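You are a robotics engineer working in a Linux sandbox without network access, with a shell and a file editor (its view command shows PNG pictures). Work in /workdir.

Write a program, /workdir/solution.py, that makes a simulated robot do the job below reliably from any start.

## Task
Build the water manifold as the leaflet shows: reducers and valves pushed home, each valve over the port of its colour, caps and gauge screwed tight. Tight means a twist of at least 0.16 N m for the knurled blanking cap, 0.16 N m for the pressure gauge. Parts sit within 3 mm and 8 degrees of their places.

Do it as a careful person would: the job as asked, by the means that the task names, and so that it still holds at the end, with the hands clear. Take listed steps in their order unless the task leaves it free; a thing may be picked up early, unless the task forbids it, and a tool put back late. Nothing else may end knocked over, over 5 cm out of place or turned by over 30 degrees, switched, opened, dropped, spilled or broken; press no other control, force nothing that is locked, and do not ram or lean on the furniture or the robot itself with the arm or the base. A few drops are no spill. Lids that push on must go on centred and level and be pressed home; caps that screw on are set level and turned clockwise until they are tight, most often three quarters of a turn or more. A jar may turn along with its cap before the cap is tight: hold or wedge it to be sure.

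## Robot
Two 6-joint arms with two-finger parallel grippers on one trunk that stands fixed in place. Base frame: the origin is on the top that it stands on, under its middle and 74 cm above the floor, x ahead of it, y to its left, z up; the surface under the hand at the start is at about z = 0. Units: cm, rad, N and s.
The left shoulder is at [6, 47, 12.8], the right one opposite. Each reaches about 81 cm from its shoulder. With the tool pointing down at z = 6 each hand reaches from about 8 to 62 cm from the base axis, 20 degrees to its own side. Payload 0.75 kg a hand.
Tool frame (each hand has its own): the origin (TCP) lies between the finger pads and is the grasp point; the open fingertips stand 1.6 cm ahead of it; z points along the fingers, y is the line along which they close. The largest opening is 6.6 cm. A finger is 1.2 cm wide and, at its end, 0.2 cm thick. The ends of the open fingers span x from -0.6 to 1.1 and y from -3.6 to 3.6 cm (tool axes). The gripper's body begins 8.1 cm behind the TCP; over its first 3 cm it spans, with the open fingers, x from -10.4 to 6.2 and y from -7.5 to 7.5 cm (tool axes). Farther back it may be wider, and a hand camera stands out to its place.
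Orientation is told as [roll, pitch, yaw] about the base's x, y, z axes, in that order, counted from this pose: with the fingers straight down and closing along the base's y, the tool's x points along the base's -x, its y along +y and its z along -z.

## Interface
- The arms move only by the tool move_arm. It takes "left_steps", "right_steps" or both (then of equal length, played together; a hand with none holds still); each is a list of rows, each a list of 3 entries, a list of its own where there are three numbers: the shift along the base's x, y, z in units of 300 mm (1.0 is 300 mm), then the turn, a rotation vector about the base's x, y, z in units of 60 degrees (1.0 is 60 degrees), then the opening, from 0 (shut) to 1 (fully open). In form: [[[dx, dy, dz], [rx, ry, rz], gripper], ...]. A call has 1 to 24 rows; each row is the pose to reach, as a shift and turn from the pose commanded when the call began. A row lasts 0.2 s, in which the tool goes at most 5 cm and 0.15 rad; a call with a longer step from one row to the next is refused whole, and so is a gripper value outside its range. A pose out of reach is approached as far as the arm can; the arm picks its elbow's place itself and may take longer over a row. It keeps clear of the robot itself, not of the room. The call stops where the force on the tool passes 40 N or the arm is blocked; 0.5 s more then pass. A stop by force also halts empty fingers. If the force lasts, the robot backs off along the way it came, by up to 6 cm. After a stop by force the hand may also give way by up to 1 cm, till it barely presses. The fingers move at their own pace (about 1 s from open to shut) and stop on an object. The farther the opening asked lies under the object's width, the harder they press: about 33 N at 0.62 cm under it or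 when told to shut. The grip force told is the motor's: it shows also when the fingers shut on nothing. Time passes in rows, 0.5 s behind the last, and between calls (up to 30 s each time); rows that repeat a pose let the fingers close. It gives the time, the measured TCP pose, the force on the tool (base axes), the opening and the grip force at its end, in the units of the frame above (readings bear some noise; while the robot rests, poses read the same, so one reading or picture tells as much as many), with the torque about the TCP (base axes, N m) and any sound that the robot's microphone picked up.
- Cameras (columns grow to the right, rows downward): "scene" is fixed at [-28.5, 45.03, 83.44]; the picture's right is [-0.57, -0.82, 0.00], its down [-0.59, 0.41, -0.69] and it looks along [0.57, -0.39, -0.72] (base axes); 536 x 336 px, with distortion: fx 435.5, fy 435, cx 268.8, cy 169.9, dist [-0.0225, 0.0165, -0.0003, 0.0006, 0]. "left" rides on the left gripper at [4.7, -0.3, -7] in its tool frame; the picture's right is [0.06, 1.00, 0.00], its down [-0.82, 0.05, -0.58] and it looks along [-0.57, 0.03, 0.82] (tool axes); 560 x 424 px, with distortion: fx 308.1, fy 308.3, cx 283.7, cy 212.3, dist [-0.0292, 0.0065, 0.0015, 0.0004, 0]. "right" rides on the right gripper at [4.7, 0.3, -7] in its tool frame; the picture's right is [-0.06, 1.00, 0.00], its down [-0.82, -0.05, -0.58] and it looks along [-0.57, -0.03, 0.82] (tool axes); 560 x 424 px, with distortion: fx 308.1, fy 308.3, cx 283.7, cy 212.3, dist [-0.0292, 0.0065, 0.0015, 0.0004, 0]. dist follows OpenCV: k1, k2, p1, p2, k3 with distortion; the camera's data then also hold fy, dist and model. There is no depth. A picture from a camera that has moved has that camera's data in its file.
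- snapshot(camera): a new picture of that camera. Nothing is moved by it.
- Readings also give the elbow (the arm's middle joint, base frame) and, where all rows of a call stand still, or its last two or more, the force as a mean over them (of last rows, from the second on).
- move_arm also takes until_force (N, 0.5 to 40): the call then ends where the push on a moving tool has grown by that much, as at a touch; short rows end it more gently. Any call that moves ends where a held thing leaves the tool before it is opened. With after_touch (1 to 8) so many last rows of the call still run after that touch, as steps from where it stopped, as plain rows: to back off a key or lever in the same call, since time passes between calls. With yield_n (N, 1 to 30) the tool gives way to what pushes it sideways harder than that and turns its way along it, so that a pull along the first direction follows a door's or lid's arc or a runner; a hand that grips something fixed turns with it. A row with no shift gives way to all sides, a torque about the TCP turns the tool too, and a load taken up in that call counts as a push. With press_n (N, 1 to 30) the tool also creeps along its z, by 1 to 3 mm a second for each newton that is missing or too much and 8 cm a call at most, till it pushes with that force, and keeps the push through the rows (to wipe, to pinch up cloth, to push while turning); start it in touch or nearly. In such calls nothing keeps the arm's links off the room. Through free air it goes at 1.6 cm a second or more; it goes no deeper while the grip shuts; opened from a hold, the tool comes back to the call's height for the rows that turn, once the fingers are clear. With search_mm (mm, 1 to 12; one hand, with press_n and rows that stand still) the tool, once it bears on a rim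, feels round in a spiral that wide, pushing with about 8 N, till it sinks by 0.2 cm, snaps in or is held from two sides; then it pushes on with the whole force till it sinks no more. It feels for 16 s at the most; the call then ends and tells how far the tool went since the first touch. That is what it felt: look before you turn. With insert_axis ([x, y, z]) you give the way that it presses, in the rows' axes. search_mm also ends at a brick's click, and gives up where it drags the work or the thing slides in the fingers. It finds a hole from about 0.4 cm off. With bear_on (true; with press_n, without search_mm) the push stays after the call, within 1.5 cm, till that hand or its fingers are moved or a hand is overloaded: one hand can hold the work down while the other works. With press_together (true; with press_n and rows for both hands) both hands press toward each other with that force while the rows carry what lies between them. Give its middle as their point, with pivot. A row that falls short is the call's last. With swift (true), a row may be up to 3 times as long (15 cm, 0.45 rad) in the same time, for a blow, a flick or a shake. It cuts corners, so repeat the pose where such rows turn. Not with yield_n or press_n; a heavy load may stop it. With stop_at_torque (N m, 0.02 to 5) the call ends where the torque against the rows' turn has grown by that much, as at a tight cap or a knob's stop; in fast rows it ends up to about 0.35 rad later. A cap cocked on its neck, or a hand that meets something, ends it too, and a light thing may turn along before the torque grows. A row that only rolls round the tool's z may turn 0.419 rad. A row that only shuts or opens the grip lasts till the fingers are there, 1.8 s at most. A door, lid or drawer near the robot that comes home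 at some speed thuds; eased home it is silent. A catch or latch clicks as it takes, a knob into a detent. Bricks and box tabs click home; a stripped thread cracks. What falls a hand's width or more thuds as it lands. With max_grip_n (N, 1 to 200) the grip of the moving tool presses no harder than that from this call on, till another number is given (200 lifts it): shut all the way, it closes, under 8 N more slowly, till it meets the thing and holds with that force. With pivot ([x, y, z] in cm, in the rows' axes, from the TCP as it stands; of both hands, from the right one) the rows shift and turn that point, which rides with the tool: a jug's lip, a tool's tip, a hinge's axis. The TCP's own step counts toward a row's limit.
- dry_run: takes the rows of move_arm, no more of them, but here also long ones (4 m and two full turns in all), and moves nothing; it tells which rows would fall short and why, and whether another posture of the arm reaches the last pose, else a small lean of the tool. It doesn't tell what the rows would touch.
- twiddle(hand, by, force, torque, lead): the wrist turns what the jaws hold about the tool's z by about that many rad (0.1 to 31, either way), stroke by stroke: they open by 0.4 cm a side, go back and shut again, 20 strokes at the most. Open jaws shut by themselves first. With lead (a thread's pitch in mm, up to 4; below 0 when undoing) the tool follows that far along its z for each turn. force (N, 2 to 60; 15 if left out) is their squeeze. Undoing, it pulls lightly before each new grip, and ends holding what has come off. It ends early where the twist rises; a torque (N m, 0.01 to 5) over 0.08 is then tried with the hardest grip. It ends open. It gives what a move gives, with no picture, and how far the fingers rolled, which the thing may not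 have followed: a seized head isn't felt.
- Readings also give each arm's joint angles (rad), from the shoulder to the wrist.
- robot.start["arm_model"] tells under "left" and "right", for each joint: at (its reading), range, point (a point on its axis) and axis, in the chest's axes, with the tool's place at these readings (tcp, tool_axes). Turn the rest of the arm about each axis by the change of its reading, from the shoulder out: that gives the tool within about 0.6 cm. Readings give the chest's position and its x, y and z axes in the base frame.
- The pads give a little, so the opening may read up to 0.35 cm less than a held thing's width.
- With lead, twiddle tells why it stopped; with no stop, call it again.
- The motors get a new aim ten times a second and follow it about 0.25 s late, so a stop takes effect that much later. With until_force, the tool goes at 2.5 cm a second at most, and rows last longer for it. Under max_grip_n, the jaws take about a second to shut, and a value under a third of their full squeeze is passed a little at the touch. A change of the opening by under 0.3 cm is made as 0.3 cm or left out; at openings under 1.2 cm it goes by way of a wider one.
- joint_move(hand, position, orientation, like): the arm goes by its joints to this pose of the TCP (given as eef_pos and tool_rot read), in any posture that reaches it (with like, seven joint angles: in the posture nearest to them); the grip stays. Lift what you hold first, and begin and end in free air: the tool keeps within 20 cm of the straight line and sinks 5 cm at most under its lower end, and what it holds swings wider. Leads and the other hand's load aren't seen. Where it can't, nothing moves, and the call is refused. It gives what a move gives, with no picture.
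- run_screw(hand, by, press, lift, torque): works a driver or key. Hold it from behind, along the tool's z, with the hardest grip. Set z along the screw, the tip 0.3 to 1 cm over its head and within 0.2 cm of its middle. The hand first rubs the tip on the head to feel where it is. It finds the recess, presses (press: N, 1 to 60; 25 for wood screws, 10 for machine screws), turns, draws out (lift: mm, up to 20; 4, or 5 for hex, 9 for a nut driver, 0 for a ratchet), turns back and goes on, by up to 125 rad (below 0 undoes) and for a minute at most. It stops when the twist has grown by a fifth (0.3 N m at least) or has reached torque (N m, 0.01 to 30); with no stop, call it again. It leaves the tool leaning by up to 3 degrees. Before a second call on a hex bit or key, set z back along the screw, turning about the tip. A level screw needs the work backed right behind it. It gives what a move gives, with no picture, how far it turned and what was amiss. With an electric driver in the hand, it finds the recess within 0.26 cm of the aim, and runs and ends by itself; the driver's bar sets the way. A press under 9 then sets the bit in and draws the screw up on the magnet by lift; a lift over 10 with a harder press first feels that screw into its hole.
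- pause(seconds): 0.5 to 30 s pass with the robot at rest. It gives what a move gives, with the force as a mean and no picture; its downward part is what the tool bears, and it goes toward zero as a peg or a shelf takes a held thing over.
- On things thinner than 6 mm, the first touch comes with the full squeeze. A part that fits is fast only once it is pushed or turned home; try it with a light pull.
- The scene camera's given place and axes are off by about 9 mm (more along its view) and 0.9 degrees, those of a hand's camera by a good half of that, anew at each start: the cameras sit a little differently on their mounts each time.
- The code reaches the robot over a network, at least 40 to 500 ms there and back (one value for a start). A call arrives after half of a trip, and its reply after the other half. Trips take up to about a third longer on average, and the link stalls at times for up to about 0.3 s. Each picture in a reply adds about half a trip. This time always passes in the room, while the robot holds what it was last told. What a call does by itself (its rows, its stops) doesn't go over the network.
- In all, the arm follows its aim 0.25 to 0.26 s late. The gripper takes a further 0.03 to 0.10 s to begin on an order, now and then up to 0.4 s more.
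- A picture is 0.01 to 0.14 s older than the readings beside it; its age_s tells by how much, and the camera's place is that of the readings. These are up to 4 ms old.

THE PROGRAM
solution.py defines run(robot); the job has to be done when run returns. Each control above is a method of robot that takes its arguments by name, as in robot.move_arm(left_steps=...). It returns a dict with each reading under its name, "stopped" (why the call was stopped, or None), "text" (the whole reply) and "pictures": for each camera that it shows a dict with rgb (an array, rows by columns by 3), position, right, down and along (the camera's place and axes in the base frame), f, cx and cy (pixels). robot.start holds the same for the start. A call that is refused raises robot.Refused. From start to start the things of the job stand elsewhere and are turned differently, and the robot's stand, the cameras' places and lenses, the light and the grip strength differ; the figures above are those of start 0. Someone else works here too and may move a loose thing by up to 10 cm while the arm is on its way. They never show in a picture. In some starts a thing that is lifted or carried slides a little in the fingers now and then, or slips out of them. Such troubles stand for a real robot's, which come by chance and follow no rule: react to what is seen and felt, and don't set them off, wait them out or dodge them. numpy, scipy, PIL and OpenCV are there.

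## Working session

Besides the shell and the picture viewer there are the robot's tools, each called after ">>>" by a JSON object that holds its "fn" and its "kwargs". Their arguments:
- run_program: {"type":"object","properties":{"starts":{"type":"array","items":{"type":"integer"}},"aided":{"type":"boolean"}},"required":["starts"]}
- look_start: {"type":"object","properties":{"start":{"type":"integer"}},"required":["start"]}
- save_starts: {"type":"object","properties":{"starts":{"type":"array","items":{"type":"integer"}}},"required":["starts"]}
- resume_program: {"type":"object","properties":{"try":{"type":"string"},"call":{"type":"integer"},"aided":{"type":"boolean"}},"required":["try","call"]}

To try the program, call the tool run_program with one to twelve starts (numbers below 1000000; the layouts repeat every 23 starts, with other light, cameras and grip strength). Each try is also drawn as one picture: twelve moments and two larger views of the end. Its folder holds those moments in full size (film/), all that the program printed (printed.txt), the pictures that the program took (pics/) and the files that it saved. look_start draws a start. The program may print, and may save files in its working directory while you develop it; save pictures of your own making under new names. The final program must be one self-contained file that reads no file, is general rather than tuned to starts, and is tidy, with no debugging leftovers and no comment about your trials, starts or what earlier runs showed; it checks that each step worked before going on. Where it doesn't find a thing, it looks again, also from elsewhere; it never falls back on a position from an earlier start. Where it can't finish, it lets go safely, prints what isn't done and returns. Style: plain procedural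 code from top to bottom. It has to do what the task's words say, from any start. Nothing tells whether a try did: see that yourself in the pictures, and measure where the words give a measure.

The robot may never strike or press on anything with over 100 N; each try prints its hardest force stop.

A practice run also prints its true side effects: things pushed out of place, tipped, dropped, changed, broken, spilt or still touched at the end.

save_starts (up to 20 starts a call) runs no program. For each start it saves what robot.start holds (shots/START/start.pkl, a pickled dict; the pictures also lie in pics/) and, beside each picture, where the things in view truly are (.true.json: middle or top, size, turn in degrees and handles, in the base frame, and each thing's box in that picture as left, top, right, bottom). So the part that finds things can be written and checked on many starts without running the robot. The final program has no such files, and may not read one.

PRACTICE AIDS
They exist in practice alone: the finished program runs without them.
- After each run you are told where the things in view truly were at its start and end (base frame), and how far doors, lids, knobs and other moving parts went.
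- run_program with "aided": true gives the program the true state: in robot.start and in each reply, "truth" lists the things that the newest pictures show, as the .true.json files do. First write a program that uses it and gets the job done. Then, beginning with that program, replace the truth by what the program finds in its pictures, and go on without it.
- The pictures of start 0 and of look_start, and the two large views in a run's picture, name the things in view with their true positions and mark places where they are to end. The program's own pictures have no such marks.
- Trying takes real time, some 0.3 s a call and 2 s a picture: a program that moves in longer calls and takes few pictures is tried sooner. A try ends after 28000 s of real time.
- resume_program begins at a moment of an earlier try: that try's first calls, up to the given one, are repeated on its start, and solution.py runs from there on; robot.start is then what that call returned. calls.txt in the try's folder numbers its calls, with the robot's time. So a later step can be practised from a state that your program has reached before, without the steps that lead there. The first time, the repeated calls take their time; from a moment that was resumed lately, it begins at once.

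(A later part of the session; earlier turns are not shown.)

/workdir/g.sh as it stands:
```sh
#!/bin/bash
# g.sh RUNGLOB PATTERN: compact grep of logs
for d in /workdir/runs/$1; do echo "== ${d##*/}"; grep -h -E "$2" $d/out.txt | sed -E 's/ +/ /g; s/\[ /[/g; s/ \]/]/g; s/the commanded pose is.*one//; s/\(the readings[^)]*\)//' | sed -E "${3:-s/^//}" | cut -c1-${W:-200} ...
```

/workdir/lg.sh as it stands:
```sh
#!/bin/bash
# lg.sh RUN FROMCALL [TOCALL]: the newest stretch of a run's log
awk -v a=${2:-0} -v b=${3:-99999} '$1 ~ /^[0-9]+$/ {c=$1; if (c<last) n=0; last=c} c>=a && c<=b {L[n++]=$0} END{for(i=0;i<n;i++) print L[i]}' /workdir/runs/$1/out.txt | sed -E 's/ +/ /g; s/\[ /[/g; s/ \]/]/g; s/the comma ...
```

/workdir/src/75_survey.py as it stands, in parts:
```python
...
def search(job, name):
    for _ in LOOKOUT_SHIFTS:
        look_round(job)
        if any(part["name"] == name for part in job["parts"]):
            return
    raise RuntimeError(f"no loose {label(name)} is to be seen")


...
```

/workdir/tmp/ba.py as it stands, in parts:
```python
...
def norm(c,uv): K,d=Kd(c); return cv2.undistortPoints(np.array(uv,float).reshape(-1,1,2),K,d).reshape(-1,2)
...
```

View /workdir/tmp/a.png

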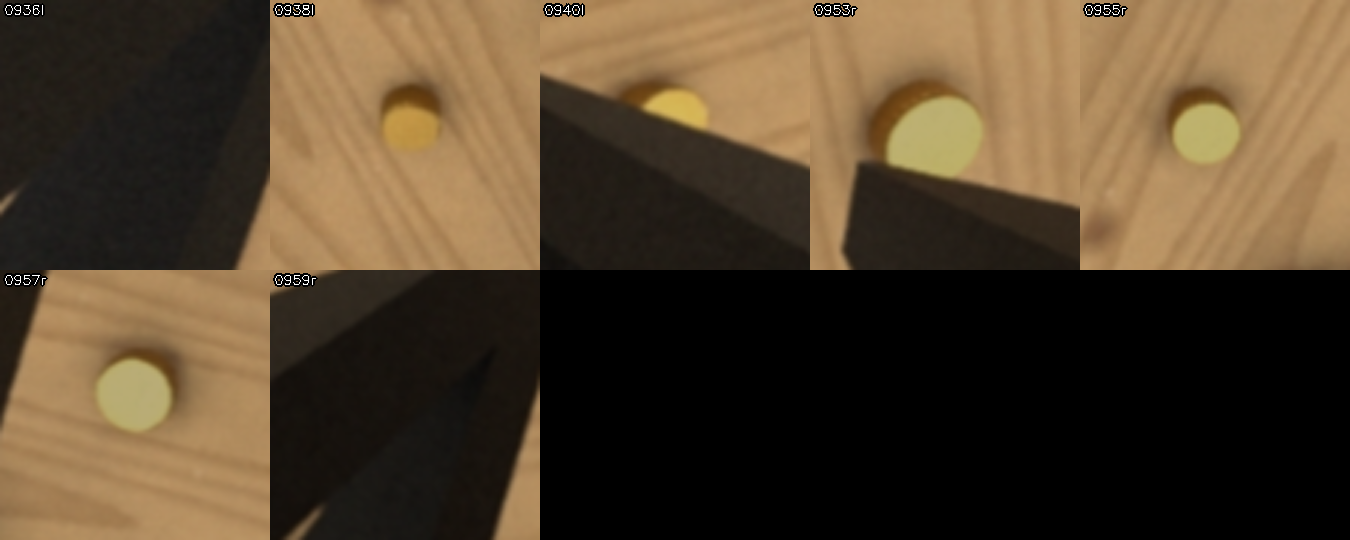

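```bash
cd /workdir && W=230 ./lg.sh 041_start1 560 598 | grep -v "^ *[0-9]* [0-9.]* [<>] \(withdraw\|fetch\)" | tail -24; grep -h "^ *597 .*press" runs/041_start1/out.txt | cut -c100-330; echo; W=200 ./g.sh '041_*' "press .*search" 's/ ?[0-9]+ [0-9.]+ press (left|right) 8 6 search_mm=4 -> /\1 /; s/STOP:stopped in row [0-9]+ \([a-z]+ hand\): (.{20}).*\[1\]/\1/' | cut -c1-120
```

```text
 568 1121.4 settle right [43.87 -23.63 2.02] -> 0.119 [1] tcp [43.88 -23.59 2.06] z [-0.01 -0.] q5 -1.22 F [-1 0 4] tw 0.06 w 5.80 
 569 1123.1 grip right 4.100 -> True [1] tcp [43.9 -23.62 2.06] z [-0.01 -0.01] q5 -1.22 F [-3 -3 4] tw 0.04 w 3.98 
 570 1124.7 settle right [43.9 -23.62 5.06] 0.800 3 -> 0.119 [1] tcp [43.95 -23.68 5.21] z [-0.01 -0.] q5 -1.22 F [1 1 -8] tw -0.03 w 3.98 
 571 1126.8 settle right [43.95 -23.68 10.21] 1.500 3 -> 0.123 [1] tcp [43.98 -23.66 10.] z [-0. -0.] q5 -1.21 F [1 1 -8] tw -0.02 w 3.98 
 572 1126.8 locate green sure 0.76 at [43.41 -24.31 9.18] moved [-0.1 0.04 0.07] [1.1 -1.8 0.2] tilt 91.9 yaw 11.3 | err [0.01 -0.59 -0.07] tilt 90 yaw 10.0
 572 1126.8 > hand_over right
 572 1126.8 plan_hand_over right -> (([29.81 -1.16 24.22],),1) [0] 
 575 1136.3 locate green sure 0.72 at [29.99 0.04 23.07] moved [0.01 0. -0.02] [-0.4 0.4 0.] tilt 45.4 yaw -164.9 | err [0.29 -0.52 0.07] tilt 45 yaw -83.0
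 578 1142.2 locate green sure 0.81 at [30.05 0.09 23.19] moved [-0.1 0.08 0.04] [-0.8 -1.3 1.6] tilt 44.4 yaw -164.5 | err [0.35 -0.57 -0.08] tilt 45 yaw -83.0
 580 1146.4 settle left [28.59 4.08 27.57] 0.286 -> 0.207 [2] tcp [28.41 4.13 27.65] z [0.26 -0.66] q5 1.20 F [-5 6 -3] tw -0.08 w 4.71 
 581 1146.4 locate green sure 0.80 at [29.98 0.23 23.38] moved [0.01 0.03 0.25] [0. 0.3 0.6] tilt 44.4 yaw -163.9 | err [0.28 -0.44 0.01] tilt 45 yaw -83.0
 585 1152.8 settle left [29.4 2.02 25.33] 0.150 -> 0.053 [4] tcp [29.37 2. 25.29] z [0.27 -0.65] q5 1.23 F [-3 6 -3] tw 0.09 w 4.71 
 586 1154.0 grip left 2.600 -> True [1] tcp [29.37 2. 25.29] z [0.27 -0.65] q5 1.23 F [-2 4 1] tw 0.02 w 2.55 
 588 1157.5 settle right [31.87 -5.59 28.63] 1.500 3 -> 0.199 [1] tcp [32.02 -5.6 28.44] z [-0.3 0.66] q5 1.82 F [1 3 -5] tw -0.01 w 5.80 
 589 1161.4 > set_on left green
 589 1161.4 > enter left green
 591 1163.9 locate green sure 0.77 at [27.08 8.47 20.48] moved [0.06 0.02 -0.07] [0.2 1.5 2.8] tilt 1.7 yaw 176.5 | err [0.35 -0.3 -0.2] tilt 1 yaw -93.0
 591 1163.9 locate reducer plugged sure 0.57 at [28.17 5.62 8.77] moved [-0.01 -0.04 0.07] [-0.1 0.4 -0.] tilt 0.4 yaw 179.3 | err [0.17 -0.38 0.07] tilt 0 yaw -103.0
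 591 1163.9 mouth green [28.2 5.63 12.47] [0.02 -0.03 0.07]
 595 1170.6 settle left [28.34 5.61 18.39] 0.110 8 -> 0.092 [3] tcp [28.28 5.56 18.33] z [0.02 0.01] q5 1.12 F [-8 13 -1] tw -0.02 w 2.55 
 596 1171.8 nudge [28.34 5.61 17.29] tcp [28.51 5.49 17.74] z [0.03 -0.01] q5 1.12 F [10 -19 4] tw -0.02 w 2.55 
 597 1171.8 reply: stopped in row 6 (left hand): it sank and bears again, or is held from two sides; 
 597 1186.0 press left 8 6 search_mm=4 -> STOP:stopped in row 6 (left hand): it sank and bears again, or is held from two sides; the comm [1] tcp [26.71 5.45 17.06] z [0.07 -0.03] q5 1.19 F [-1 0 0] tw -0.01 w 2.57 
 598 1187.6 settle left [26.71 5.45 20.06] 0.800 3 -> 0.134 [1] tcp [26.79 5.38 19.9] z [0.07 -0.03] q5 1.19 F [-4 8 -1] tw -0.00 w 2.57 
s again, or is held from two sides; the comm [1] tcp [26.71  5.45 17.06] z [ 0.07 -0.03] q5 1.19 F [-1  0  0] tw -0.01 w 2.57 

== 041_start0
left ok [1] tcp [27.79 5.99 11.48] z [0.01 -0.03] q5 1.10 F [-2 4 10] tw 0.07 w 1.35 
left it sank and bears ag tcp [28.98 5.94 17.41] z [0.07 -0.04] q5 1.16 F [-2 4 0] tw -0.08 w 2.55 
right it sank and bears ag tcp [27.6 -1.07 16.29] z [0. 0.01] q5 1.13 F [-7 -14 -9] tw -0.03 w 2.55 
== 041_start1
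left it sank and bears ag tcp [28.14 5.75 11.34] z [0.01 -0.01] q5 1.08 F [-4 8 0] tw -0.02 w 1.35 snap
left it sank and bears ag tcp [26.71 5.45 17.06] z [0.07 -0.03] q5 1.19 F [-1 0 0] tw -0.01 w 2.57 
left ok [1] tcp [24.18 4.48 11.92] z [-0.22 -0.05] q5 1.05 F [1 -3 5] tw -0.00 w 2.55 
== 041_start13
left ok [1] tcp [28.77 1.35 17.42] z [0.01 -0.04] q5 2.75 F [-14 21 10] tw 0.02 w 3.13 
== 041_start15
right it sank and bears ag tcp [17.79 2.41 11.07] z [0.01 -0.] q5 1.33 F [3 12 7] tw -0.01 w 1.34 
left it sank and bears ag tcp [17.31 9.44 16.98] z [0.04 -0.02] q5 1.30 F [1 0 0] tw -0.02 w 2.55 
left it sank and bears ag tcp [16.6 2.67 17.09] z [0.05 -0.06] q5 1.38 F [1 -4 2] tw 0.01 w 2.55 
right it sank and bears ag tcp [17.45 2.16 17.24] z [0. 0.03] q5 -2.75 F [-1 -9 -4] tw -0.00 w 3.09 
== 041_start18
right ok [1] tcp [28.43 1.55 11.18] z [0.02 0.04] q5 1.15 F [-5 -7 13] tw -0.00 w 1.34 
left it sank and bears ag tcp [28.63 22.67 16.5] z [0.03 -0.01] q5 0.85 F [0 1 1] tw 0.04 w 2.54 
left it sank and bears ag tcp [28.49 8.79 16.76] z [0.05 -0.04] q5 1.06 F [1 -2 -1] tw 0.03 w 2.54 
left it sank and bears ag tcp [28.35 1.77 16.45] z [0.03 -0.01] q5 1.08 F [-5 8 0] tw -0.00 w 2.54 
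== 041_start19
right it sank and bears ag tcp [28.45 -0.69 11.29] z [-0.01 0.02] q5 1.10 F [0 2 1] tw -0.02 w 1.36 snap
left it sank and bears ag tcp [28.45 6.32 16.2] z [0.03 -0.01] q5 1.16 F [0 2 2] tw 0.01 w 2.53 
left it sank and bears ag tcp [28.74 -0.72 16.16] z [0.02 -0.03] q5 1.11 F [6 -14 7] tw -0.01 w 2.55 
left it sank and bears ag tcp [28.34 6.32 17.63] z [0. -0.03] q5 2.75 F [-3 4 -3] tw 0.01 w 3.13 
right ok [1] tcp [28.18 -0.9 17.22] z [0.03 0.07] q5 -2.76 F [6 14 17] tw 0.07 w 3.11 
== 041_start20
right it sank and bears ag tcp [28.09 -0.56 12.34] z [-0. -0.03] q5 1.12 F [7 15 7] tw -0.07 w 1.35 
left it sank and bears ag tcp [27.67 13.08 16.43] z [0.02 -0.] q5 1.07 F [1 -2 1] tw 0.00 w 2.54 
left it sank and bears ag tcp [28.06 6.11 16.35] z [0.06 -0.04] q5 1.17 F [-3 6 0] tw -0.00 w 2.57 
left it sank and bears ag tcp [27.71 -0.85 16.42] z [0.05 -0.03] q5 1.23 F [-2 4 0] tw 0.00 w 2.54 
right it sank and bears ag tcp [27.77 -0.87 17.44] z [0.02 0.04] q5 -2.76 F [4 10 6] tw -0.03 w 3.13 
== 041_start21
left ok [1] tcp [29.92 6.1 13.71] z [0.02 -0.03] q5 1.06 F [-3 5 11] tw 0.03 w 1.35 
left it sank and bears ag tcp [28.47 6.11 11.35] z [0.23 -0.01] q5 1.24 F [0 -1 2] tw 0.00 w 1.35 
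left it sank and bears ag tcp [28.72 -0.81 16.32] z [0.01 -0.01] q5 1.12 F [8 -20 10] tw -0.01 w 2.54 
left ok [1] tcp [28.27 6.61 17.72] z [0.04 -0.05] q5 2.77 F [14 -20 13] tw 0.02 w 3.13 
right ok [1] tcp [28.69 -0.82 17.39] z [0.03 0.04] q5 -2.73 F [4 2 19] tw -0.02 w 3.13 
== 041_start22
right ok [1] tcp [23.46 0.89 13.72] z [0.02 0.04] q5 1.22 F [5 17 14] tw 0.05 w 1.37 
== 041_start3
right it sank and bears ag tcp [28.86 -0.88 11.38] z [0.02 0.04] q5 1.11 F [6 10 7] tw -0.04 w 1.36 
left it sank and bears ag tcp [29.39 6.17 16.82] z [0.03 -0.02] q5 1.04 F [-2 3 0] tw -0.03 w 2.57 
right ok [1] tcp [28.7 -1.03 17.36] z [0.03 0.07] q5 -2.74 F [9 21 18] tw -0.03 w 3.13 
== 041_start7
right it sank and bears ag tcp [28.34 -1.26 11.53] z [0. 0.01] q5 1.12 F [7 13 2] tw -0.03 w 1.36 
right it sank and bears ag tcp [28.06 -8.22 11.32] z [-0. 0.01] q5 1.06 F [0 0 0] tw -0.06 w 1.36 
left it sank and bears ag tcp [28.17 -1.08 16.38] z [0.05 -0.03] q5 1.19 F [-6 13 -2] tw -0.01 w 2.54 
right it sank and bears ag tcp [28.02 -8.2 17.41] z [0.01 0.03] q5 -2.76 F [0 -1 1] tw 0.03 w 3.12 
== 041_start8
left it sank and bears ag tcp [27.61 16.03 16.17] z [0.01 0.02] q5 1.01 F [1 -3 1] tw -0.03 w 2.55 
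left it sank and bears ag tcp [27.56 9.13 16.28] z [0.04 -0.02] q5 1.08 F [5 -10 9] tw -0.04 w 2.55 
left it sank and bears ag tcp [27.92 2.01 16.11] z [0.02 0.01] q5 1.09 F [6 -14 9] tw 0.02 w 2.55 
```

```bash
cd /workdir/tmp && cat > en.py <<'E'
import re,glob,sys,numpy as np
np.set_printoptions(suppress=True,precision=2,linewidth=200)
def vec(s): return np.array(s.split(),float)
R=[]
for f in sorted(glob.glob('/workdir/runs/%s/out.txt'%sys.argv[1])):
    L=open(f).read().split('\n'); held=mouth=st=None
    for i,l in enumerate(L):
        if '> enter' in l: held=None; hand=l.split()[4]
        m=re.search(r'locate (\w+) (\w*) ?sure.*err \[([^\]]*)\]',l)
        if m and i+2<len(L):
            if 'mouth' in L[i+1] and m[2]!='plugged' and m[1] in('reducer','gauge') and 'locate' not in L[i-1]: held=(m[1],vec(m[3])); me=None
            elif 'mouth' in L[i+2] and 'locate' in L[i+1]: held=(m[1],vec(m[3]))
            elif 'mouth' in L[i+1]: me=vec(m[3])
        m=re.search(r'mouth (\w+) \[([^\]]*)\]',l)
        if m: mouth=vec(m[2]); station=m[1]
        m=re.search(r'nudge \[([^\]]*)\] tcp \[([^\]]*)\] z \[([^\]]*)\].*F \[([^\]]*)\]',l)
        if m and held:
            p=re.search(r'-> ([\d.]+) \[(\d+)\] tcp \[([^\]]*)\].*F \[([^\]]*)\]',L[i-1]); goal,at=vec(m[1]),vec(m[2])
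            if me is None: me=mouth-np.r_[np.round(mouth[:2]),0]
            vis=(me-held[1])[:2]
            miss=at[2]>goal[2]+.6-.33
            R.append((f.split('/')[-2][4:],hand[0],held[0] if held[0] in('reducer','cap','gauge') else 'valve',station,miss,vec(p[3])[:2]-goal[:2],at[:2]-goal[:2],vis,goal[2]+.6-at[2],vec(p[4]),vec(m[4])))
for k in('gauge','reducer','valve','cap'):
    r=[x for x in R if x[2]==k]
    for ms in(False,True):
        s=[x for x in r if x[4]==ms]
        if s: print(k,'miss' if ms else 'in',len(s),'before %.2f after %.2f vision %.2f total %.2f'%tuple(np.mean([[np.linalg.norm(v) for v in(x[5],x[6],x[7],x[6]+x[7])] for x in s],0)),'sunk %.2f'%np.mean([x[8] for x in s]),'mean after',np.mean([x[6] for x in s],0),'mean vis',np.mean([x[7] for x in s],0))
if len(sys.argv)>2:
  for x in R:
    if x[2]==sys.argv[2]: print(x[0],x[1],x[3][:3],'MISS' if x[4] else 'in  ',x[5],x[6],x[7],'%.2f'%x[8],x[9].astype(int),x[10].astype(int))
E
python en.py '041_*' valve
```

```text
gauge in 12 before 0.05 after 0.07 vision 0.24 total 0.25 sunk 0.59 mean after [-0.01  0.02] mean vis [-0.19 -0.03]
reducer in 38 before 0.06 after 0.10 vision 0.50 total 0.53 sunk 0.59 mean after [-0.04 -0.01] mean vis [-0.06 -0.  ]
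reducer miss 12 before 0.05 after 0.13 vision 0.20 total 0.21 sunk 0.03 mean after [0.03 0.03] mean vis [ 0.02 -0.02]
valve in 29 before 0.06 after 0.07 vision 0.19 total 0.22 sunk 0.58 mean after [-0.03  0.01] mean vis [-0.17  0.01]
valve miss 20 before 0.10 after 0.12 vision 0.17 total 0.18 sunk 0.10 mean after [ 0.04 -0.04] mean vis [-0.15  0.01]
cap in 34 before 0.06 after 0.08 vision 0.13 total 0.17 sunk 0.60 mean after [-0.04  0.02] mean vis [-0.1  -0.03]
cap miss 9 before 0.08 after 0.11 vision 0.07 total 0.14 sunk 0.15 mean after [-0.    0.03] mean vis [-0.03 -0.01]
start0 l blu in   [-0.05  0.09] [-0.05 -0.07] [-0.2   0.12] 0.70 [ 1 -1  0] [ 2 -2  5]
start0 l gre MISS [-0.03 -0.07] [ 0.   -0.12] [-0.19  0.09] -0.02 [-5 10 -1] [  8 -18   3]
start0 l gre in   [ 0.07 -0.04] [-0.14 -0.05] [-0.11  0.04] 0.54 [ 3 -8  4] [ 0 -3  6]
start0 r yel MISS [-0.04 -0.1 ] [0.   0.03] [-0.11 -0.22] 0.32 [ 6 12  5] [ 9 16  5]
start0 r red in   [ 0.06 -0.01] [-0.01  0.08] [-0.18 -0.1 ] 0.55 [-2 -4 -1] [2 4 5]
start1 l blu in   [ 0.02 -0.02] [-0.07  0.08] [-0.19 -0.03] 0.81 [ 1 -2  3] [ 1 -2  8]
start1 l gre MISS [-0.06 -0.05] [ 0.17 -0.12] [-0.18 -0.08] 0.15 [-8 13 -1] [ 10 -19   4]
start1 l gre MISS [-0.04  0.01] [ 0.05 -0.15] [-0.13 -0.05] -0.26 [-7  9 -1] [ 12 -17   5]
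start13 l blu in   [0.03 0.09] [-0.05  0.03] [-0.15  0.07] 0.63 [ 1 -1  6] [1 0 6]
start13 l gre in   [-0.04 -0.01] [0.   0.06] [-0.22 -0.06] 0.55 [ 2 -3  6] [ 1 -4  5]
start13 l yel in   [0.02 0.03] [-0.04  0.  ] [-0.25 -0.03] 0.50 [-1  2  1] [ 0 -2  6]
start13 l red in   [-0.04  0.01] [-0.02  0.03] [-0.22 -0.03] 0.52 [ 4 -8  3] [ 11 -21   6]
start15 l blu in   [-0.02 -0.06] [-0.01 -0.01] [-0.2  -0.04] 0.56 [ 0 -1  4] [ 1 -1  5]
start15 l gre in   [-0.05  0.04] [-0.01 -0.01] [-0.19 -0.02] 0.45 [ 0 -1  4] [ 0 -2  6]
start15 l yel MISS [-0.01 -0.01] [-0.02 -0.06] [-0.17 -0.08] 0.26 [-5 12 -1] [  3 -10   9]
start15 l red MISS [ 0.04 -0.21] [ 0.17 -0.14] [-0.24  0.07] -0.33 [-3 10 -1] [  5 -20   5]
start15 l red in   [-0.04  0.01] [0.11 0.  ] [-0.36  0.05] 0.55 [ 2 -4  5] [ 3 -5  6]
start18 l blu MISS [0.   0.07] [ 0.27 -0.11] [-0.07 -0.05] 0.00 [-4  3  1] [ 3 -1 14]
start18 l gre in   [-0.12 -0.05] [-0.08 -0.07] [-0.16 -0.03] 0.65 [-2  3 -1] [ 1 -2  6]
start18 l yel MISS [ 0.01 -0.06] [ 0.21 -0.05] [-0.15  0.07] -0.10 [-6 10  0] [  9 -13   2]
start18 l red MISS [ 0.05 -0.05] [ 0.01 -0.02] [-0.07 -0.02] 0.27 [ 4 -6  4] [  9 -20   5]
start19 l blu in   [0.02 0.08] [-0.02  0.  ] [-0.11  0.04] 0.42 [ 0 -1  4] [ 2 -2 12]
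start19 l gre MISS [ 0.08 -0.05] [-0.04  0.04] [-0.17 -0.01] 0.31 [ 2 -5  3] [  8 -15   6]
start19 l yel MISS [0.06 0.08] [0.   0.05] [-0.1  -0.01] 0.29 [ 2 -4  0] [ 10 -24   7]
start19 r red in   [ 0.04 -0.02] [-0.08  0.  ] [ 0.02 -0.06] 0.56 [1 0 4] [2 2 7]
start20 l blu MISS [-0.02  0.02] [-0.09  0.13] [-0.18  0.14] 0.25 [1 0 3] [ 2 -3 15]
start20 l gre MISS [ 0.06 -0.02] [ 0.03 -0.08] [-0.18  0.06] 0.10 [-6 11  0] [  8 -16   2]
start20 l yel MISS [0.16 0.09] [0.11 0.  ] [-0.15  0.1 ] -0.20 [-4 10 -2] [ 11 -24   6]
start20 r red in   [-0.01  0.05] [-0.07  0.05] [-0.14 -0.08] 0.49 [1 2 5] [1 3 5]
start21 l blu in   [-0.07  0.01] [-0.07  0.  ] [-0.1   0.09] 0.88 [-1  1  2] [ 4 -6 11]
start21 l gre in   [-0.01  0.  ] [-0.03  0.02] [-0.11 -0.01] 0.68 [-2  4 -1] [ 1 -4 11]
start21 l yel MISS [-0.02 -0.18] [-0.03  0.1 ] [-0.03  0.06] 0.21 [-1  3 -1] [ 10 -23   6]
start21 r red in   [-0.05  0.04] [-0.03  0.05] [-0.08 -0.05] 0.55 [0 0 4] [2 1 5]
start22 l blu in   [ 0.09 -0.12] [-0.06  0.  ] [-0.28 -0.01] 0.50 [ 3 -6  5] [ 1 -3  6]
start22 l gre in   [-0.03  0.  ] [-0.07 -0.03] [-0.24  0.07] 0.50 [ 4 -9  4] [  7 -21   4]
start22 r yel in   [0.03 0.03] [-0.06  0.06] [-0.26 -0.02] 0.72 [3 6 2] [ 0 -2  3]
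start22 r red in   [-0.04 -0.07] [-0.04  0.02] [-0.19  0.07] 0.52 [2 4 3] [1 3 5]
start3 l blu in   [0.   0.03] [0.03 0.07] [-0.2   0.06] 0.38 [1 0 5] [ 0  0 10]
start3 l gre MISS [ 0.08 -0.04] [0. 0.] [-0.14 -0.04] 0.21 [-4  5  0] [ 6 -8 11]
start3 l yel in   [ 0.05 -0.03] [0.02 0.1 ] [-0.17  0.  ] 0.70 [  9 -18   5] [ 10 -20   3]
start3 r red in   [ 0.   -0.06] [-0.05  0.05] [-0.13 -0.07] 0.77 [ -6 -11  -7] [1 4 8]
start7 l blu in   [-0.05  0.05] [ 0.01 -0.02] [-0.15  0.15] 0.71 [0 1 2] [ 2 -3  5]
start7 l gre in   [-0.08  0.03] [ 0.1  -0.09] [-0.21  0.06] 0.36 [-7 12 -1] [  5 -10  12]
start7 l yel MISS [-0.03 -0.03] [0.15 0.02] [-0.24  0.07] -0.14 [-2  5  0] [ 13 -28   8]
start7 r red in   [-0.02 -0.06] [0.02 0.01] [-0.13 -0.07] 0.57 [ -7 -14  -6] [1 2 6]
start8 l blu in   [-0.05  0.08] [-0.19  0.03] [-0.09  0.09] 0.54 [1 0 5] [ 1 -1  6]
start8 l gre MISS [ 0.1  -0.08] [-0.04 -0.07] [-0.12  0.03] 0.24 [ 4 -7  4] [ 2 -2 11]
start8 l yel MISS [0.1  0.21] [-0.11 -0.08] [-0.19 -0.04] 0.09 [-3  7  0] [  8 -15   2]
start8 l red MISS [0.04 0.02] [-0.02 -0.09] [-0.16  0.02] 0.27 [-6 12 -1] [  7 -13  12]
```

```bash
cd /workdir && W=200 ./lg.sh 041_start1 653 666 | head -24; grep -n "" runs/041_start1/calls.txt | sed -n 655,662p | cut -c1-200; python - <<'E'
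import cv2,glob
f=sorted(glob.glob('/workdir/runs/041_start1/film/*')); print(f[-4:])
E
```

```text
 653 1288.1 settle left [31.03 12.02 22.82] 1.500 3 -> 1.963 [3] tcp [29.17 11.66 21.81] z [-0.88 -0.12] q5 0.63 F [-12 8 0] tw 0.03 w 2.55 
 654 1289.2 > let_go 
 654 1289.2 > put_down left ()
 654 1289.2 free_place left green[0. 0. 2.8] ([-0.85 0.03 1.54],) 4.700 () ((([0. 0. -10.],[200. 200. 10.1],,0.000),([0. 0. 0.],[0. 0. 90.],,2.600),([0. 0. 2.],[0. 0. 3.],,4.600),([6. 47. -2.5],[7. 7.
 657 1297.4 locate green sure 0.81 at [3.28 27.99 5.37] moved [-0.15 -0.02 0.18] [0.2 1.9 1.] tilt 1.0 yaw -0.1 | err [0.41 -0.01 -0.12] tilt 2 yaw 101.0
 658 1297.4 reply: stopped in row 9 (left hand): the force on the tool passed its limit at 40 N (the readings are from after the stop); 
 658 1301.5 !! settle RuntimeError('the left arm was stopped: stopped in row 9 (left hand): the force on the tool passed its limit at 40 N (the readings are from after the stop); '
 658 1301.5 !! put_down RuntimeError('the left arm was stopped: stopped in row 9 (left hand): the force on the tool passed its limit at 40 N (the readings are from after the stop); '
 658 1301.5 !! let_go RuntimeError('the left arm was stopped: stopped in row 9 (left hand): the force on the tool passed its limit at 40 N (the readings are from after the stop); '
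 658 1301.5 > back_off 
 660 1304.5 settle left [0.37 27.74 7.04] 1.500 3 -> 0.227 [1] tcp [0.53 27.84 6.87] z [0.92 -0.09] q5 -0.32 F [7 4 2] tw -0.01 w 2.52 
 660 1304.5 > let_go 
 660 1304.5 > put_down left ()
 660 1304.5 free_place left green[0. 0. 2.8] ([-1. 0.01 1.72],) 4.700 () ((([0. 0. -10.],[200. 200. 10.1],,0.000),([0. 0. 0.],[0. 0. 90.],,2.600),([0. 0. 2.],[0. 0. 3.],,4.600),([6. 47. -2.5],[7. 7. 0
 662 1305.7 locate green sure 0.81 at [3.29 27.75 5.74] moved [-0. 0. 0.] [-0. 0. -0.] tilt 1.3 yaw -0.6 | err [0.32 -0.06 -0.17] tilt 1 yaw 101.0
 663 1305.7 reply: stopped in row 9 (left hand): the force on the tool passed its limit at 40 N (the readings are from after the stop); 
 663 1310.0 !! settle RuntimeError('the left arm was stopped: stopped in row 9 (left hand): the force on the tool passed its limit at 40 N (the readings are from after the stop); '
 663 1310.0 !! put_down RuntimeError('the left arm was stopped: stopped in row 9 (left hand): the force on the tool passed its limit at 40 N (the readings are from after the stop); '
 663 1310.0 !! let_go RuntimeError('the left arm was stopped: stopped in row 9 (left hand): the force on the tool passed its limit at 40 N (the readings are from after the stop); '
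 663 1310.0 > back_off 
 665 1313.0 settle left [0.42 27.68 7.18] 1.500 3 -> 0.112 [1] tcp [0.46 27.67 7.24] z [0.92 -0.09] q5 -0.31 F [6 4 1] tw 0.01 w 2.52 
 665 1313.0 > let_go 
 665 1313.0 > put_down left ()
 665 1313.0 free_place left green[0. 0. 2.8] ([-1. 0.01 1.72],) 4.700 () ((([0. 0. -10.],[200. 200. 10.1],,0.000),([0. 0. 0.],[0. 0. 90.],,2.600),([0. 0. 2.],[0. 0. 3.],,4.600),([6. 47. -2.5],[7. 7. 0
655:655 1295.0 s move_arm
656:656 1297.4 s move_arm
657:657 1297.5 s snapshot
658:658 1301.5 s move_arm
659:659 1302.5 s move_arm
660:660 1304.5 s move_arm
661:661 1305.7 s move_arm
662:662 1305.8 s snapshot
['/workdir/runs/041_start1/film/08_820s.png', '/workdir/runs/041_start1/film/09_1015s.png', '/workdir/runs/041_start1/film/10_1188s.png', '/workdir/runs/041_start1/film/11_1343s.png']
```

View /workdir/runs/041_start1/film.png

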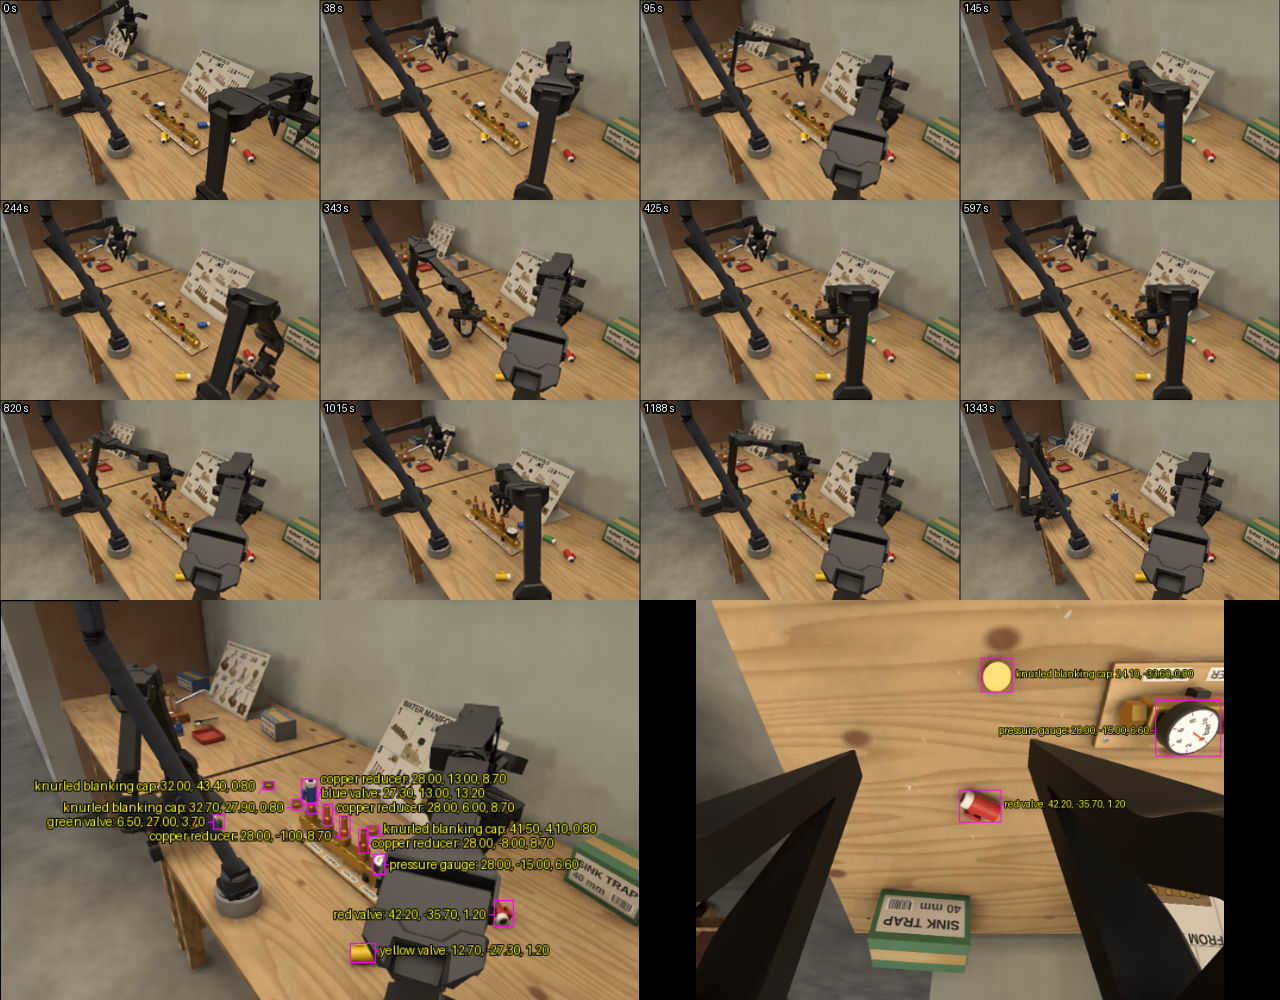

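```bash
cd /workdir/tmp && cat > tl.py <<'E'
import re,glob,sys,numpy as np,collections
D=collections.defaultdict(list)
for f in sorted(glob.glob('/workdir/runs/%s/out.txt'%sys.argv[1])):
    L=open(f).read().split('\n')
    for i,l in enumerate(L[:-1]):
        if '> enter' in l:
            m=re.search(r'locate (\w+) .*sure ([\d.]+).* tilt ([\d.]+) yaw.*\| err.*tilt (\d+)',L[i+1])
            if m: D[m[1] if m[1] in('cap','gauge','reducer') else 'valve'].append((float(m[3]),int(m[4]),float(m[2])))
for k,v in D.items():
    v=np.array(v); print(k,len(v),'seen',np.sort(v[:,0])[::-1][:14],'true',np.sort(v[:,1])[::-1][:14],'least sure',np.sort(v[:,2])[:4])
E
python tl.py '041_*'; cd ..; W=120 ./g.sh '041_*' '!! ' 's/ ?[0-9]+ [0-9.]+ //' | grep -v "^==" | cut -c1-100 | sort | uniq -c | sort -rn | head -30
```

```text
gauge 12 seen [1.3 1.1 0.9 0.8 0.7 0.4 0.4 0.3 0.3 0.3 0.2 0.1] true [1. 1. 1. 1. 1. 1. 1. 0. 0. 0. 0. 0.] least sure [0.6  0.64 0.67 0.68]
reducer 48 seen [2.8 2.6 2.4 2.4 2.2 2.1 2.1 1.9 1.9 1.8 1.7 1.7 1.7 1.6] true [3. 3. 2. 2. 2. 2. 2. 2. 2. 2. 2. 2. 2. 2.] least sure [0.79 0.81 0.82 0.82]
valve 51 seen [25.8 24.9 24.  23.9 23.6  2.9  2.8  2.5  2.3  2.2  2.   2.   1.9  1.9] true [25. 24. 23. 23. 23.  2.  2.  2.  2.  2.  2.  2.  2.  2.] least sure [0.68 0.69 0.7  0.7 ]
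cap 43 seen [7.  6.8 6.5 6.4 6.3 3.9 3.8 3.7 3.4 3.2 3.  2.9 2.8 2.8] true [2. 2. 2. 1. 1. 1. 1. 1. 1. 1. 1. 1. 1. 1.] least sure [0.54 0.58 0.58 0.59]
      6 !! search RuntimeError('no loose cap is to be seen')
      6 !! mount RuntimeError('no loose cap is to be seen')
      6 !! fetch RuntimeError('no loose cap is to be seen')
      4 !! set_on RuntimeError("the left arm doesn't reach [30. 6. 19.]")
      4 !! mount RuntimeError("the left arm doesn't reach [30. 6. 19.]")
      4 !! enter RuntimeError("the left arm doesn't reach [30. 6. 19.]")
      3 !! settle RuntimeError('the left arm was stopped: stopped in row 9 (left hand): the force on the too
      3 !! settle RuntimeError('the left arm was stopped: stopped in row 8 (left hand): the force on the too
      3 !! put_down RuntimeError('the left arm was stopped: stopped in row 9 (left hand): the force on the t
      3 !! put_down RuntimeError('the left arm was stopped: stopped in row 8 (left hand): the force on the t
      3 !! let_go RuntimeError('the left arm was stopped: stopped in row 9 (left hand): the force on the too
      3 !! let_go RuntimeError('the left arm was stopped: stopped in row 8 (left hand): the force on the too
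      2 !! set_on RuntimeError("the left arm doesn't reach [29. 5. 19.]")
      2 !! mount RuntimeError("the left arm doesn't reach [29. 5. 19.]")
      2 !! enter RuntimeError("the left arm doesn't reach [29. 5. 19.]")
      1 !! settle RuntimeError('the right arm was stopped: stopped in row 5 (right hand): the held thing lef
      1 !! settle RuntimeError('the left arm was stopped: stopped in row 7 (left hand): the held thing left 
      1 !! settle RuntimeError('the left arm was stopped: stopped in row 5 (left hand): the held thing left 
      1 !! pick RuntimeError('the right arm was stopped: stopped in row 5 (right hand): the held thing left 
      1 !! pick RuntimeError('the left arm was stopped: stopped in row 7 (left hand): the held thing left th
      1 !! pick RuntimeError('the left arm was stopped: stopped in row 5 (left hand): the held thing left th
      1 !! mount RuntimeError('the right arm was stopped: stopped in row 5 (right hand): the held thing left
      1 !! mount RuntimeError('the left arm was stopped: stopped in row 7 (left hand): the held thing left t
      1 !! mount RuntimeError('the left arm was stopped: stopped in row 5 (left hand): the held thing left t
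      1 !! fetch RuntimeError('the right arm was stopped: stopped in row 5 (right hand): the held thing left
      1 !! fetch RuntimeError('the left arm was stopped: stopped in row 7 (left hand): the held thing left t
      1 !! fetch RuntimeError('the left arm was stopped: stopped in row 5 (left hand): the held thing left t
```

```bash
cd /workdir && for d in runs/041_*; do echo -n "${d##*_} "; for k in "> pick" "> drag" "> put_down" "> hand_over" "> look_round" "> tighten_cap" "> turn_valve" "> tighten_gauge" "> take_hold" "PUSH tips" "PUSH work" "> check_in_place"; do echo -n "${k#> }=$(grep -c "$k" $d/out.txt) "; done; echo; done; W=150 ./g.sh '041_*' 'LEVER' 's/ ?[0-9]+ [0-9.]+ LEVER //; s/tilt [0-9]+ //' | awk '/^==/{printf "\n%s: ",$2; next} /snug/{printf "\n   %s %s snug %s rel %s;",$1,substr($2,1,1),$5,$NF; next} {printf " seen %s true %s z %s/%s rel %s;",$4,$6,$8,$9,$NF}' | cut -c1-220
```

```text
start0 pick=18 drag=0 put_down=5 hand_over=8 look_round=0 tighten_cap=4 turn_valve=8 tighten_gauge=2 take_hold=26 PUSH tips=0 PUSH work=18 check_in_place=9 
start1 pick=13 drag=0 put_down=12 hand_over=6 look_round=0 tighten_cap=0 turn_valve=0 tighten_gauge=2 take_hold=6 PUSH tips=0 PUSH work=9 check_in_place=6 
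start13 pick=19 drag=0 put_down=3 hand_over=8 look_round=3 tighten_cap=4 turn_valve=9 tighten_gauge=1 take_hold=26 PUSH tips=0 PUSH work=16 check_in_place=9 
start15 pick=17 drag=0 put_down=3 hand_over=8 look_round=0 tighten_cap=4 turn_valve=8 tighten_gauge=1 take_hold=25 PUSH tips=0 PUSH work=15 check_in_place=9 
start18 pick=20 drag=0 put_down=4 hand_over=8 look_round=1 tighten_cap=4 turn_valve=8 tighten_gauge=1 take_hold=25 PUSH tips=0 PUSH work=15 check_in_place=9 
start19 pick=14 drag=0 put_down=2 hand_over=8 look_round=24 tighten_cap=4 turn_valve=7 tighten_gauge=2 take_hold=23 PUSH tips=0 PUSH work=15 check_in_place=9 
start20 pick=19 drag=0 put_down=6 hand_over=8 look_round=0 tighten_cap=4 turn_valve=8 tighten_gauge=1 take_hold=25 PUSH tips=0 PUSH work=14 check_in_place=9 
start21 pick=17 drag=0 put_down=4 hand_over=8 look_round=0 tighten_cap=4 turn_valve=8 tighten_gauge=2 take_hold=26 PUSH tips=1 PUSH work=16 check_in_place=10 
start22 pick=18 drag=0 put_down=5 hand_over=8 look_round=0 tighten_cap=4 turn_valve=9 tighten_gauge=2 take_hold=27 PUSH tips=1 PUSH work=18 check_in_place=10 
start3 pick=15 drag=0 put_down=2 hand_over=8 look_round=0 tighten_cap=4 turn_valve=9 tighten_gauge=3 take_hold=29 PUSH tips=0 PUSH work=16 check_in_place=9 
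start7 pick=18 drag=0 put_down=3 hand_over=8 look_round=0 tighten_cap=4 turn_valve=8 tighten_gauge=1 take_hold=25 PUSH tips=0 PUSH work=13 check_in_place=9 
start8 pick=19 drag=0 put_down=5 hand_over=8 look_round=2 tighten_cap=4 turn_valve=8 tighten_gauge=1 take_hold=25 PUSH tips=2 PUSH work=18 check_in_place=10 

041_start0: 
   blue l snug -3 rel 116.0; seen -25 true -27 z 13.2/15.6 rel 98.0; seen -1 true -3 z 13.2/15.6 rel 99.0;
   green l snug -8 rel 52.0; seen -32 true -33 z 13.2/15.6 rel 38.0; seen -2 true -1 z 13.2/15.6 rel 39.0;
   yellow r snug -1 rel 116.0; seen -29 true -29 z 13.2/15.6 rel 100.0; seen 1 true 0 z 13.2/15.6 rel 100.0;
   red r snug -6 rel -108.0; seen -32 true -32 z 13.2/15.6 rel -125.0; seen 1 true 0 z 13.2/15.6 rel -124.0;
041_start1: 
041_start13: 
   blue l snug -57 rel -121.0; seen -96 true -98 z 13.2/15.6 rel -125.0; seen -1 true -1 z 13.2/15.6 rel -125.0;
   green l snug -3 rel 161.0; seen -30 true -31 z 13.2/15.6 rel 149.0; seen -2 true -2 z 13.2/15.6 rel 149.0;
   yellow l snug -5 rel -44.0; seen -22 true -25 z 13.3/15.6 rel -62.0; seen -7 true -8 z 13.2/15.6 rel -62.0; seen -1 true -1 z 13.2/15.6 rel -62.0;
   red l snug -65 rel -12.0; seen -86 true -88 z 13.2/15.6 rel -23.0; seen -2 true -1 z 13.2/15.6 rel -23.0;
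041_start15: 
   blue l snug -162 rel 43.0; seen 160 true 162 z 13.2/15.6 rel 35.0; seen 2 true 3 z 13.2/15.6 rel 35.0;
   green l snug -4 rel 59.0; seen -24 true -26 z 13.2/15.6 rel 46.0; seen -3 true -2 z 13.2/15.6 rel 45.0;
   yellow l snug -1 rel -20.0; seen -29 true -30 z 13.2/15.6 rel -34.0; seen -1 true -2 z 13.2/15.6 rel -34.0;
   red r snug -10 rel -60.0; seen -38 true -37 z 13.2/15.6 rel -71.0; seen 0 true 0 z 13.2/15.6 rel -70.0;
041_start18: 
   blue l snug -3 rel 179.0; seen -23 true -26 z 13.2/15.6 rel 163.0; seen -2 true -2 z 13.2/15.6 rel 163.0;
   green l snug -5 rel -133.0; seen -29 true -32 z 13.2/15.6 rel -149.0; seen -3 true -3 z 13.2/15.6 rel -149.0;
   yellow l snug -9 rel -91.0; seen -31 true -33 z 13.2/15.6 rel -109.0; seen -2 true -2 z 13.2/15.6 rel -109.0;
   red l snug -6 rel 50.0; seen -27 true -29 z 13.2/15.6 rel 34.0; seen -2 true -2 z 13.2/15.6 rel 34.0;
041_start19: 
   blue l snug -4 rel 160.0; seen -30 true -32 z 13.2/15.6 rel 147.0; seen -2 true -2 z 13.2/15.6 rel 146.0;
   green l snug -5 rel -38.0; seen -30 true -31 z 13.2/15.6 rel -53.0; seen -2 true -2 z 13.2/15.6 rel -52.0;
   yellow r snug 24 rel 12.0; seen 4 true 1 z 13.2/15.6 rel -4.0;
   yellow r snug -5 rel -5.0; seen -41 true -42 z 13.2/15.6 rel -5.0; seen -0 true -1 z 13.2/15.6 rel -5.0;
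041_start20: 
   blue l snug -14 rel 111.0; seen -43 true -46 z 13.2/15.6 rel 100.0; seen -3 true -3 z 13.2/15.6 rel 99.0;
   green l snug -8 rel 10.0; seen -34 true -34 z 13.2/15.6 rel -5.0; seen -0 true 0 z 13.2/15.6 rel -5.0;
   yellow r snug -3 rel -177.0; seen -31 true -32 z 13.2/15.6 rel 169.0; seen -0 true -1 z 13.2/15.6 rel 169.0;
   red r snug -3 rel -127.0; seen -26 true -27 z 13.2/15.6 rel -138.0; seen -1 true -2 z 13.2/15.6 rel -137.0;
041_start21: 
   blue l snug -3 rel 142.0; seen -27 true -28 z 13.2/15.6 rel 129.0; seen -2 true -1 z 13.2/15.6 rel 128.0;
   green l snug -2 rel -22.0; seen -22 true -23 z 13.2/15.6 rel -38.0; seen -3 true -2 z 13.2/15.6 rel -38.0;
   yellow r snug -6 rel -140.0; seen -28 true -31 z 13.2/15.6 rel -153.0; seen -3 true -4 z 13.2/15.6 rel -153.0;
   red r snug -4 rel -41.0; seen -36 true -35 z 13.2/15.6 rel -53.0; seen -1 true 0 z 13.2/15.6 rel -52.0;
041_start22: 
   blue l snug -7 rel -43.0; seen -31 true -33 z 13.2/15.6 rel -57.0; seen -0 true -1 z 13.2/15.6 rel -57.0;
   green l snug -7 rel 36.0; seen -36 true -37 z 13.2/15.6 rel 23.0; seen -4 true -3 z 13.2/15.6 rel 22.0; seen -0 true 1 z 13.2/15.6 rel 22.0;
   yellow r snug -164 rel 6.0; seen 164 true 163 z 13.3/15.6 rel -5.0; seen 1 true 1 z 13.2/15.6 rel -6.0;
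   red r snug -9 rel -140.0; seen -27 true -28 z 13.2/15.6 rel -158.0; seen -0 true -1 z 13.2/15.6 rel -158.0;
041_start3: 
   blue l snug -3 rel 15.0; seen -31 true -33 z 13.2/15.6 rel 2.0; seen -1 true -2 z 13.2/15.6 rel 2.0;
   green l snug -14 rel 133.0; seen -35 true -38 z 13.2/15.6 rel 114.0; seen -4 true -4 z 13.2/15.6 rel 115.0; seen -0 true 0 z 13.2/15.6 rel 115.0;
   yellow r snug -5 rel 112.0; seen -23 true -25 z 13.2/15.6 rel 92.0; seen -2 true -2 z 13.2/15.6 rel 92.0;
   red r snug -3 rel -29.0; seen -38 true -38 z 13.2/15.7 rel -37.0; seen -0 true 0 z 13.2/15.6 rel -37.0;
041_start7: 
   blue l snug -7 rel 8.0; seen -23 true -26 z 13.3/15.6 rel -8.0; seen -3 true -3 z 13.2/15.6 rel -8.0;
   green l snug -6 rel -92.0; seen -28 true -30 z 13.3/15.6 rel -108.0; seen -2 true -2 z 13.2/15.6 rel -107.0;
   yellow r snug -27 rel -43.0; seen -61 true -62 z 13.2/15.6 rel -51.0; seen 1 true -1 z 13.2/15.6 rel -51.0;
   red r snug -7 rel 164.0; seen -39 true -40 z 13.2/15.6 rel 153.0; seen -1 true -1 z 13.2/15.6 rel 153.0;
041_start8: 
   blue l snug -46 rel 157.0; seen -76 true -78 z 13.2/15.6 rel 146.0; seen -1 true -1 z 13.2/15.6 rel 145.0;
   green l snug -4 rel 130.0; seen -27 true -28 z 13.2/15.6 rel 112.0; seen -1 true -1 z 13.2/15.6 rel 112.0;
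   yellow l snug -7 rel 167.0; seen -29 true -30 z 13.3/15.6 rel 151.0; seen -3 true -2 z 13.2/15.6 rel 151.0;
   red l snug -9 rel 42.0; seen -30 true -32 z 13.2/15.6 rel 24.0; seen -3 true -3 z 13.2/15.6 rel 24.0;
```

```bash
cd /workdir && for d in runs/041_*; do echo -n "${d##*_} "; awk '/> tighten_gauge/{on=1; printf " |"} on&&/steady_twist/{for(i=1;i<=NF;i++) if($i=="->") printf " %.2f",$(i+1)} /< tighten_gauge/{on=0}' $d/out.txt; echo; done | cut -c1-260;  W=150 ./g.sh '041_*' 'PUSH tips' 's/ ?[0-9]+ [0-9.]+ PUSH //' | grep -v "^=="; for s in 18 8; do grep -B7 "> look_round" runs/041_start$s/out.txt | sed -E 's/ +/ /g' | cut -c1-170; done
```

```text
start0  | 0.08 0.09 0.04 0.08 0.04 0.09 0.08 0.09 0.06 0.12 0.14 0.11 0.12 0.00 | 0.24 0.22 0.21 0.33
start1  | 0.02 0.05 -0.02 0.02 0.07 0.03 0.08 0.03 0.13 0.06 0.09 0.01 -0.00 0.13 | 0.24 0.30 0.32
start13  | 0.14 0.24 0.19 0.21 0.27 0.24 0.27 0.41
start15  | 0.34
start18  | 0.32
start19  | 0.12 0.07 0.01 0.11 0.01 0.05 -0.01 0.07 0.01 0.03 0.02 0.06 0.07 0.01 | 0.31
start20  | 0.13 0.14 0.16 0.21 0.26 0.25 0.34
start21  | 0.04 0.02 0.01 0.04 0.06 0.01 0.07 0.00 -0.01 0.02 0.01 0.07 0.04 0.02 | 0.34
start22  | 0.07 0.01 0.07 0.11 0.04 0.10 0.01 0.10 -0.01 0.14 0.09 0.10 0.10 0.02 | 0.24 0.41
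start3  | -0.03 0.03 0.04 0.04 0.05 0.08 0.08 0.07 0.05 0.03 0.05 0.06 0.05 0.05 | 0.05 0.06 0.01 0.05 -0.02 0.04 0.03 -0.00 -0.01 -0.01 -0.01 -0.01 -0.02 0.01 | 0.25 0.32
start7  | 0.40
start8  | 0.27 0.41
tips reducer blue left True tcp [28.45 13.15 10.61] z [-0.01 0.] q5 0.98 F [-1 3 16] tw -0.03 w 1.70 snap | (8.7, 0, -102.0)
tips reducer red right True tcp [23.26 -13.17 10.65] z [0. 0.] q5 1.09 F [-2 -3 13] tw 0.01 w 1.48 snap | (8.7, 0, -101.0)
tips reducer green left True tcp [27.63 16.14 10.69] z [0. -0.] q5 0.96 F [1 -2 18] tw -0.02 w 1.48 | (8.8, 0, -101.0)
tips reducer green left True tcp [27.56 16.15 10.61] z [0.01 0.] q5 0.96 F [0 1 19] tw 0.02 w 1.37 snap | (8.7, 0, -101.0)
 380 909.5 < set_on reducer[28.4 8.8 8.7]
 380 909.5 > push_home left reducer[28.4 8.8 8.7]
 380 909.5 > check_in_place left reducer[28.4 8.8 8.7]
 383 912.5 locate reducer plugged sure 0.77 at [28.36 8.76 8.79] moved [-0.09 -0.01 0.09] [-0.2 0.6 0. ] tilt 0.7 yaw 179.3 | err [ 0.36 -0.24 0.09] tilt 0 yaw -124.0
 383 912.5 > mount reducer red
 383 912.5 > fetch reducer red
 383 912.5 > search reducer
 383 912.5 > look_round 
 933 1910.8 < lever_error -0.055
 933 1910.8 LEVER yellow left seen -3 true -2 z 13.2 15.6 tilt 0 rel 151.0
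 933 1910.8 < turn_valve -0.055
 933 1910.8 < tighten_cap True
 933 1910.8 > mount cap red
 933 1910.8 > fetch cap red
 933 1910.8 > search cap
 933 1910.8 > look_round 
 968 1977.8 stock [27.5 9.13 0. ] 14 
 968 1977.8 left [ 0.3 0.16 0.15 -1.37 1.67 -1.61] [-0.14 0.05 0.68] [-0.64 0.49 0.08]
 968 1977.8 right [ 0.35 0.35 -0.46 -0.27 0.96 -0.58] [-1.2 -0.26 1.13] [-0.4 -0.15 0.02]
 968 1977.8 > look_round 
```

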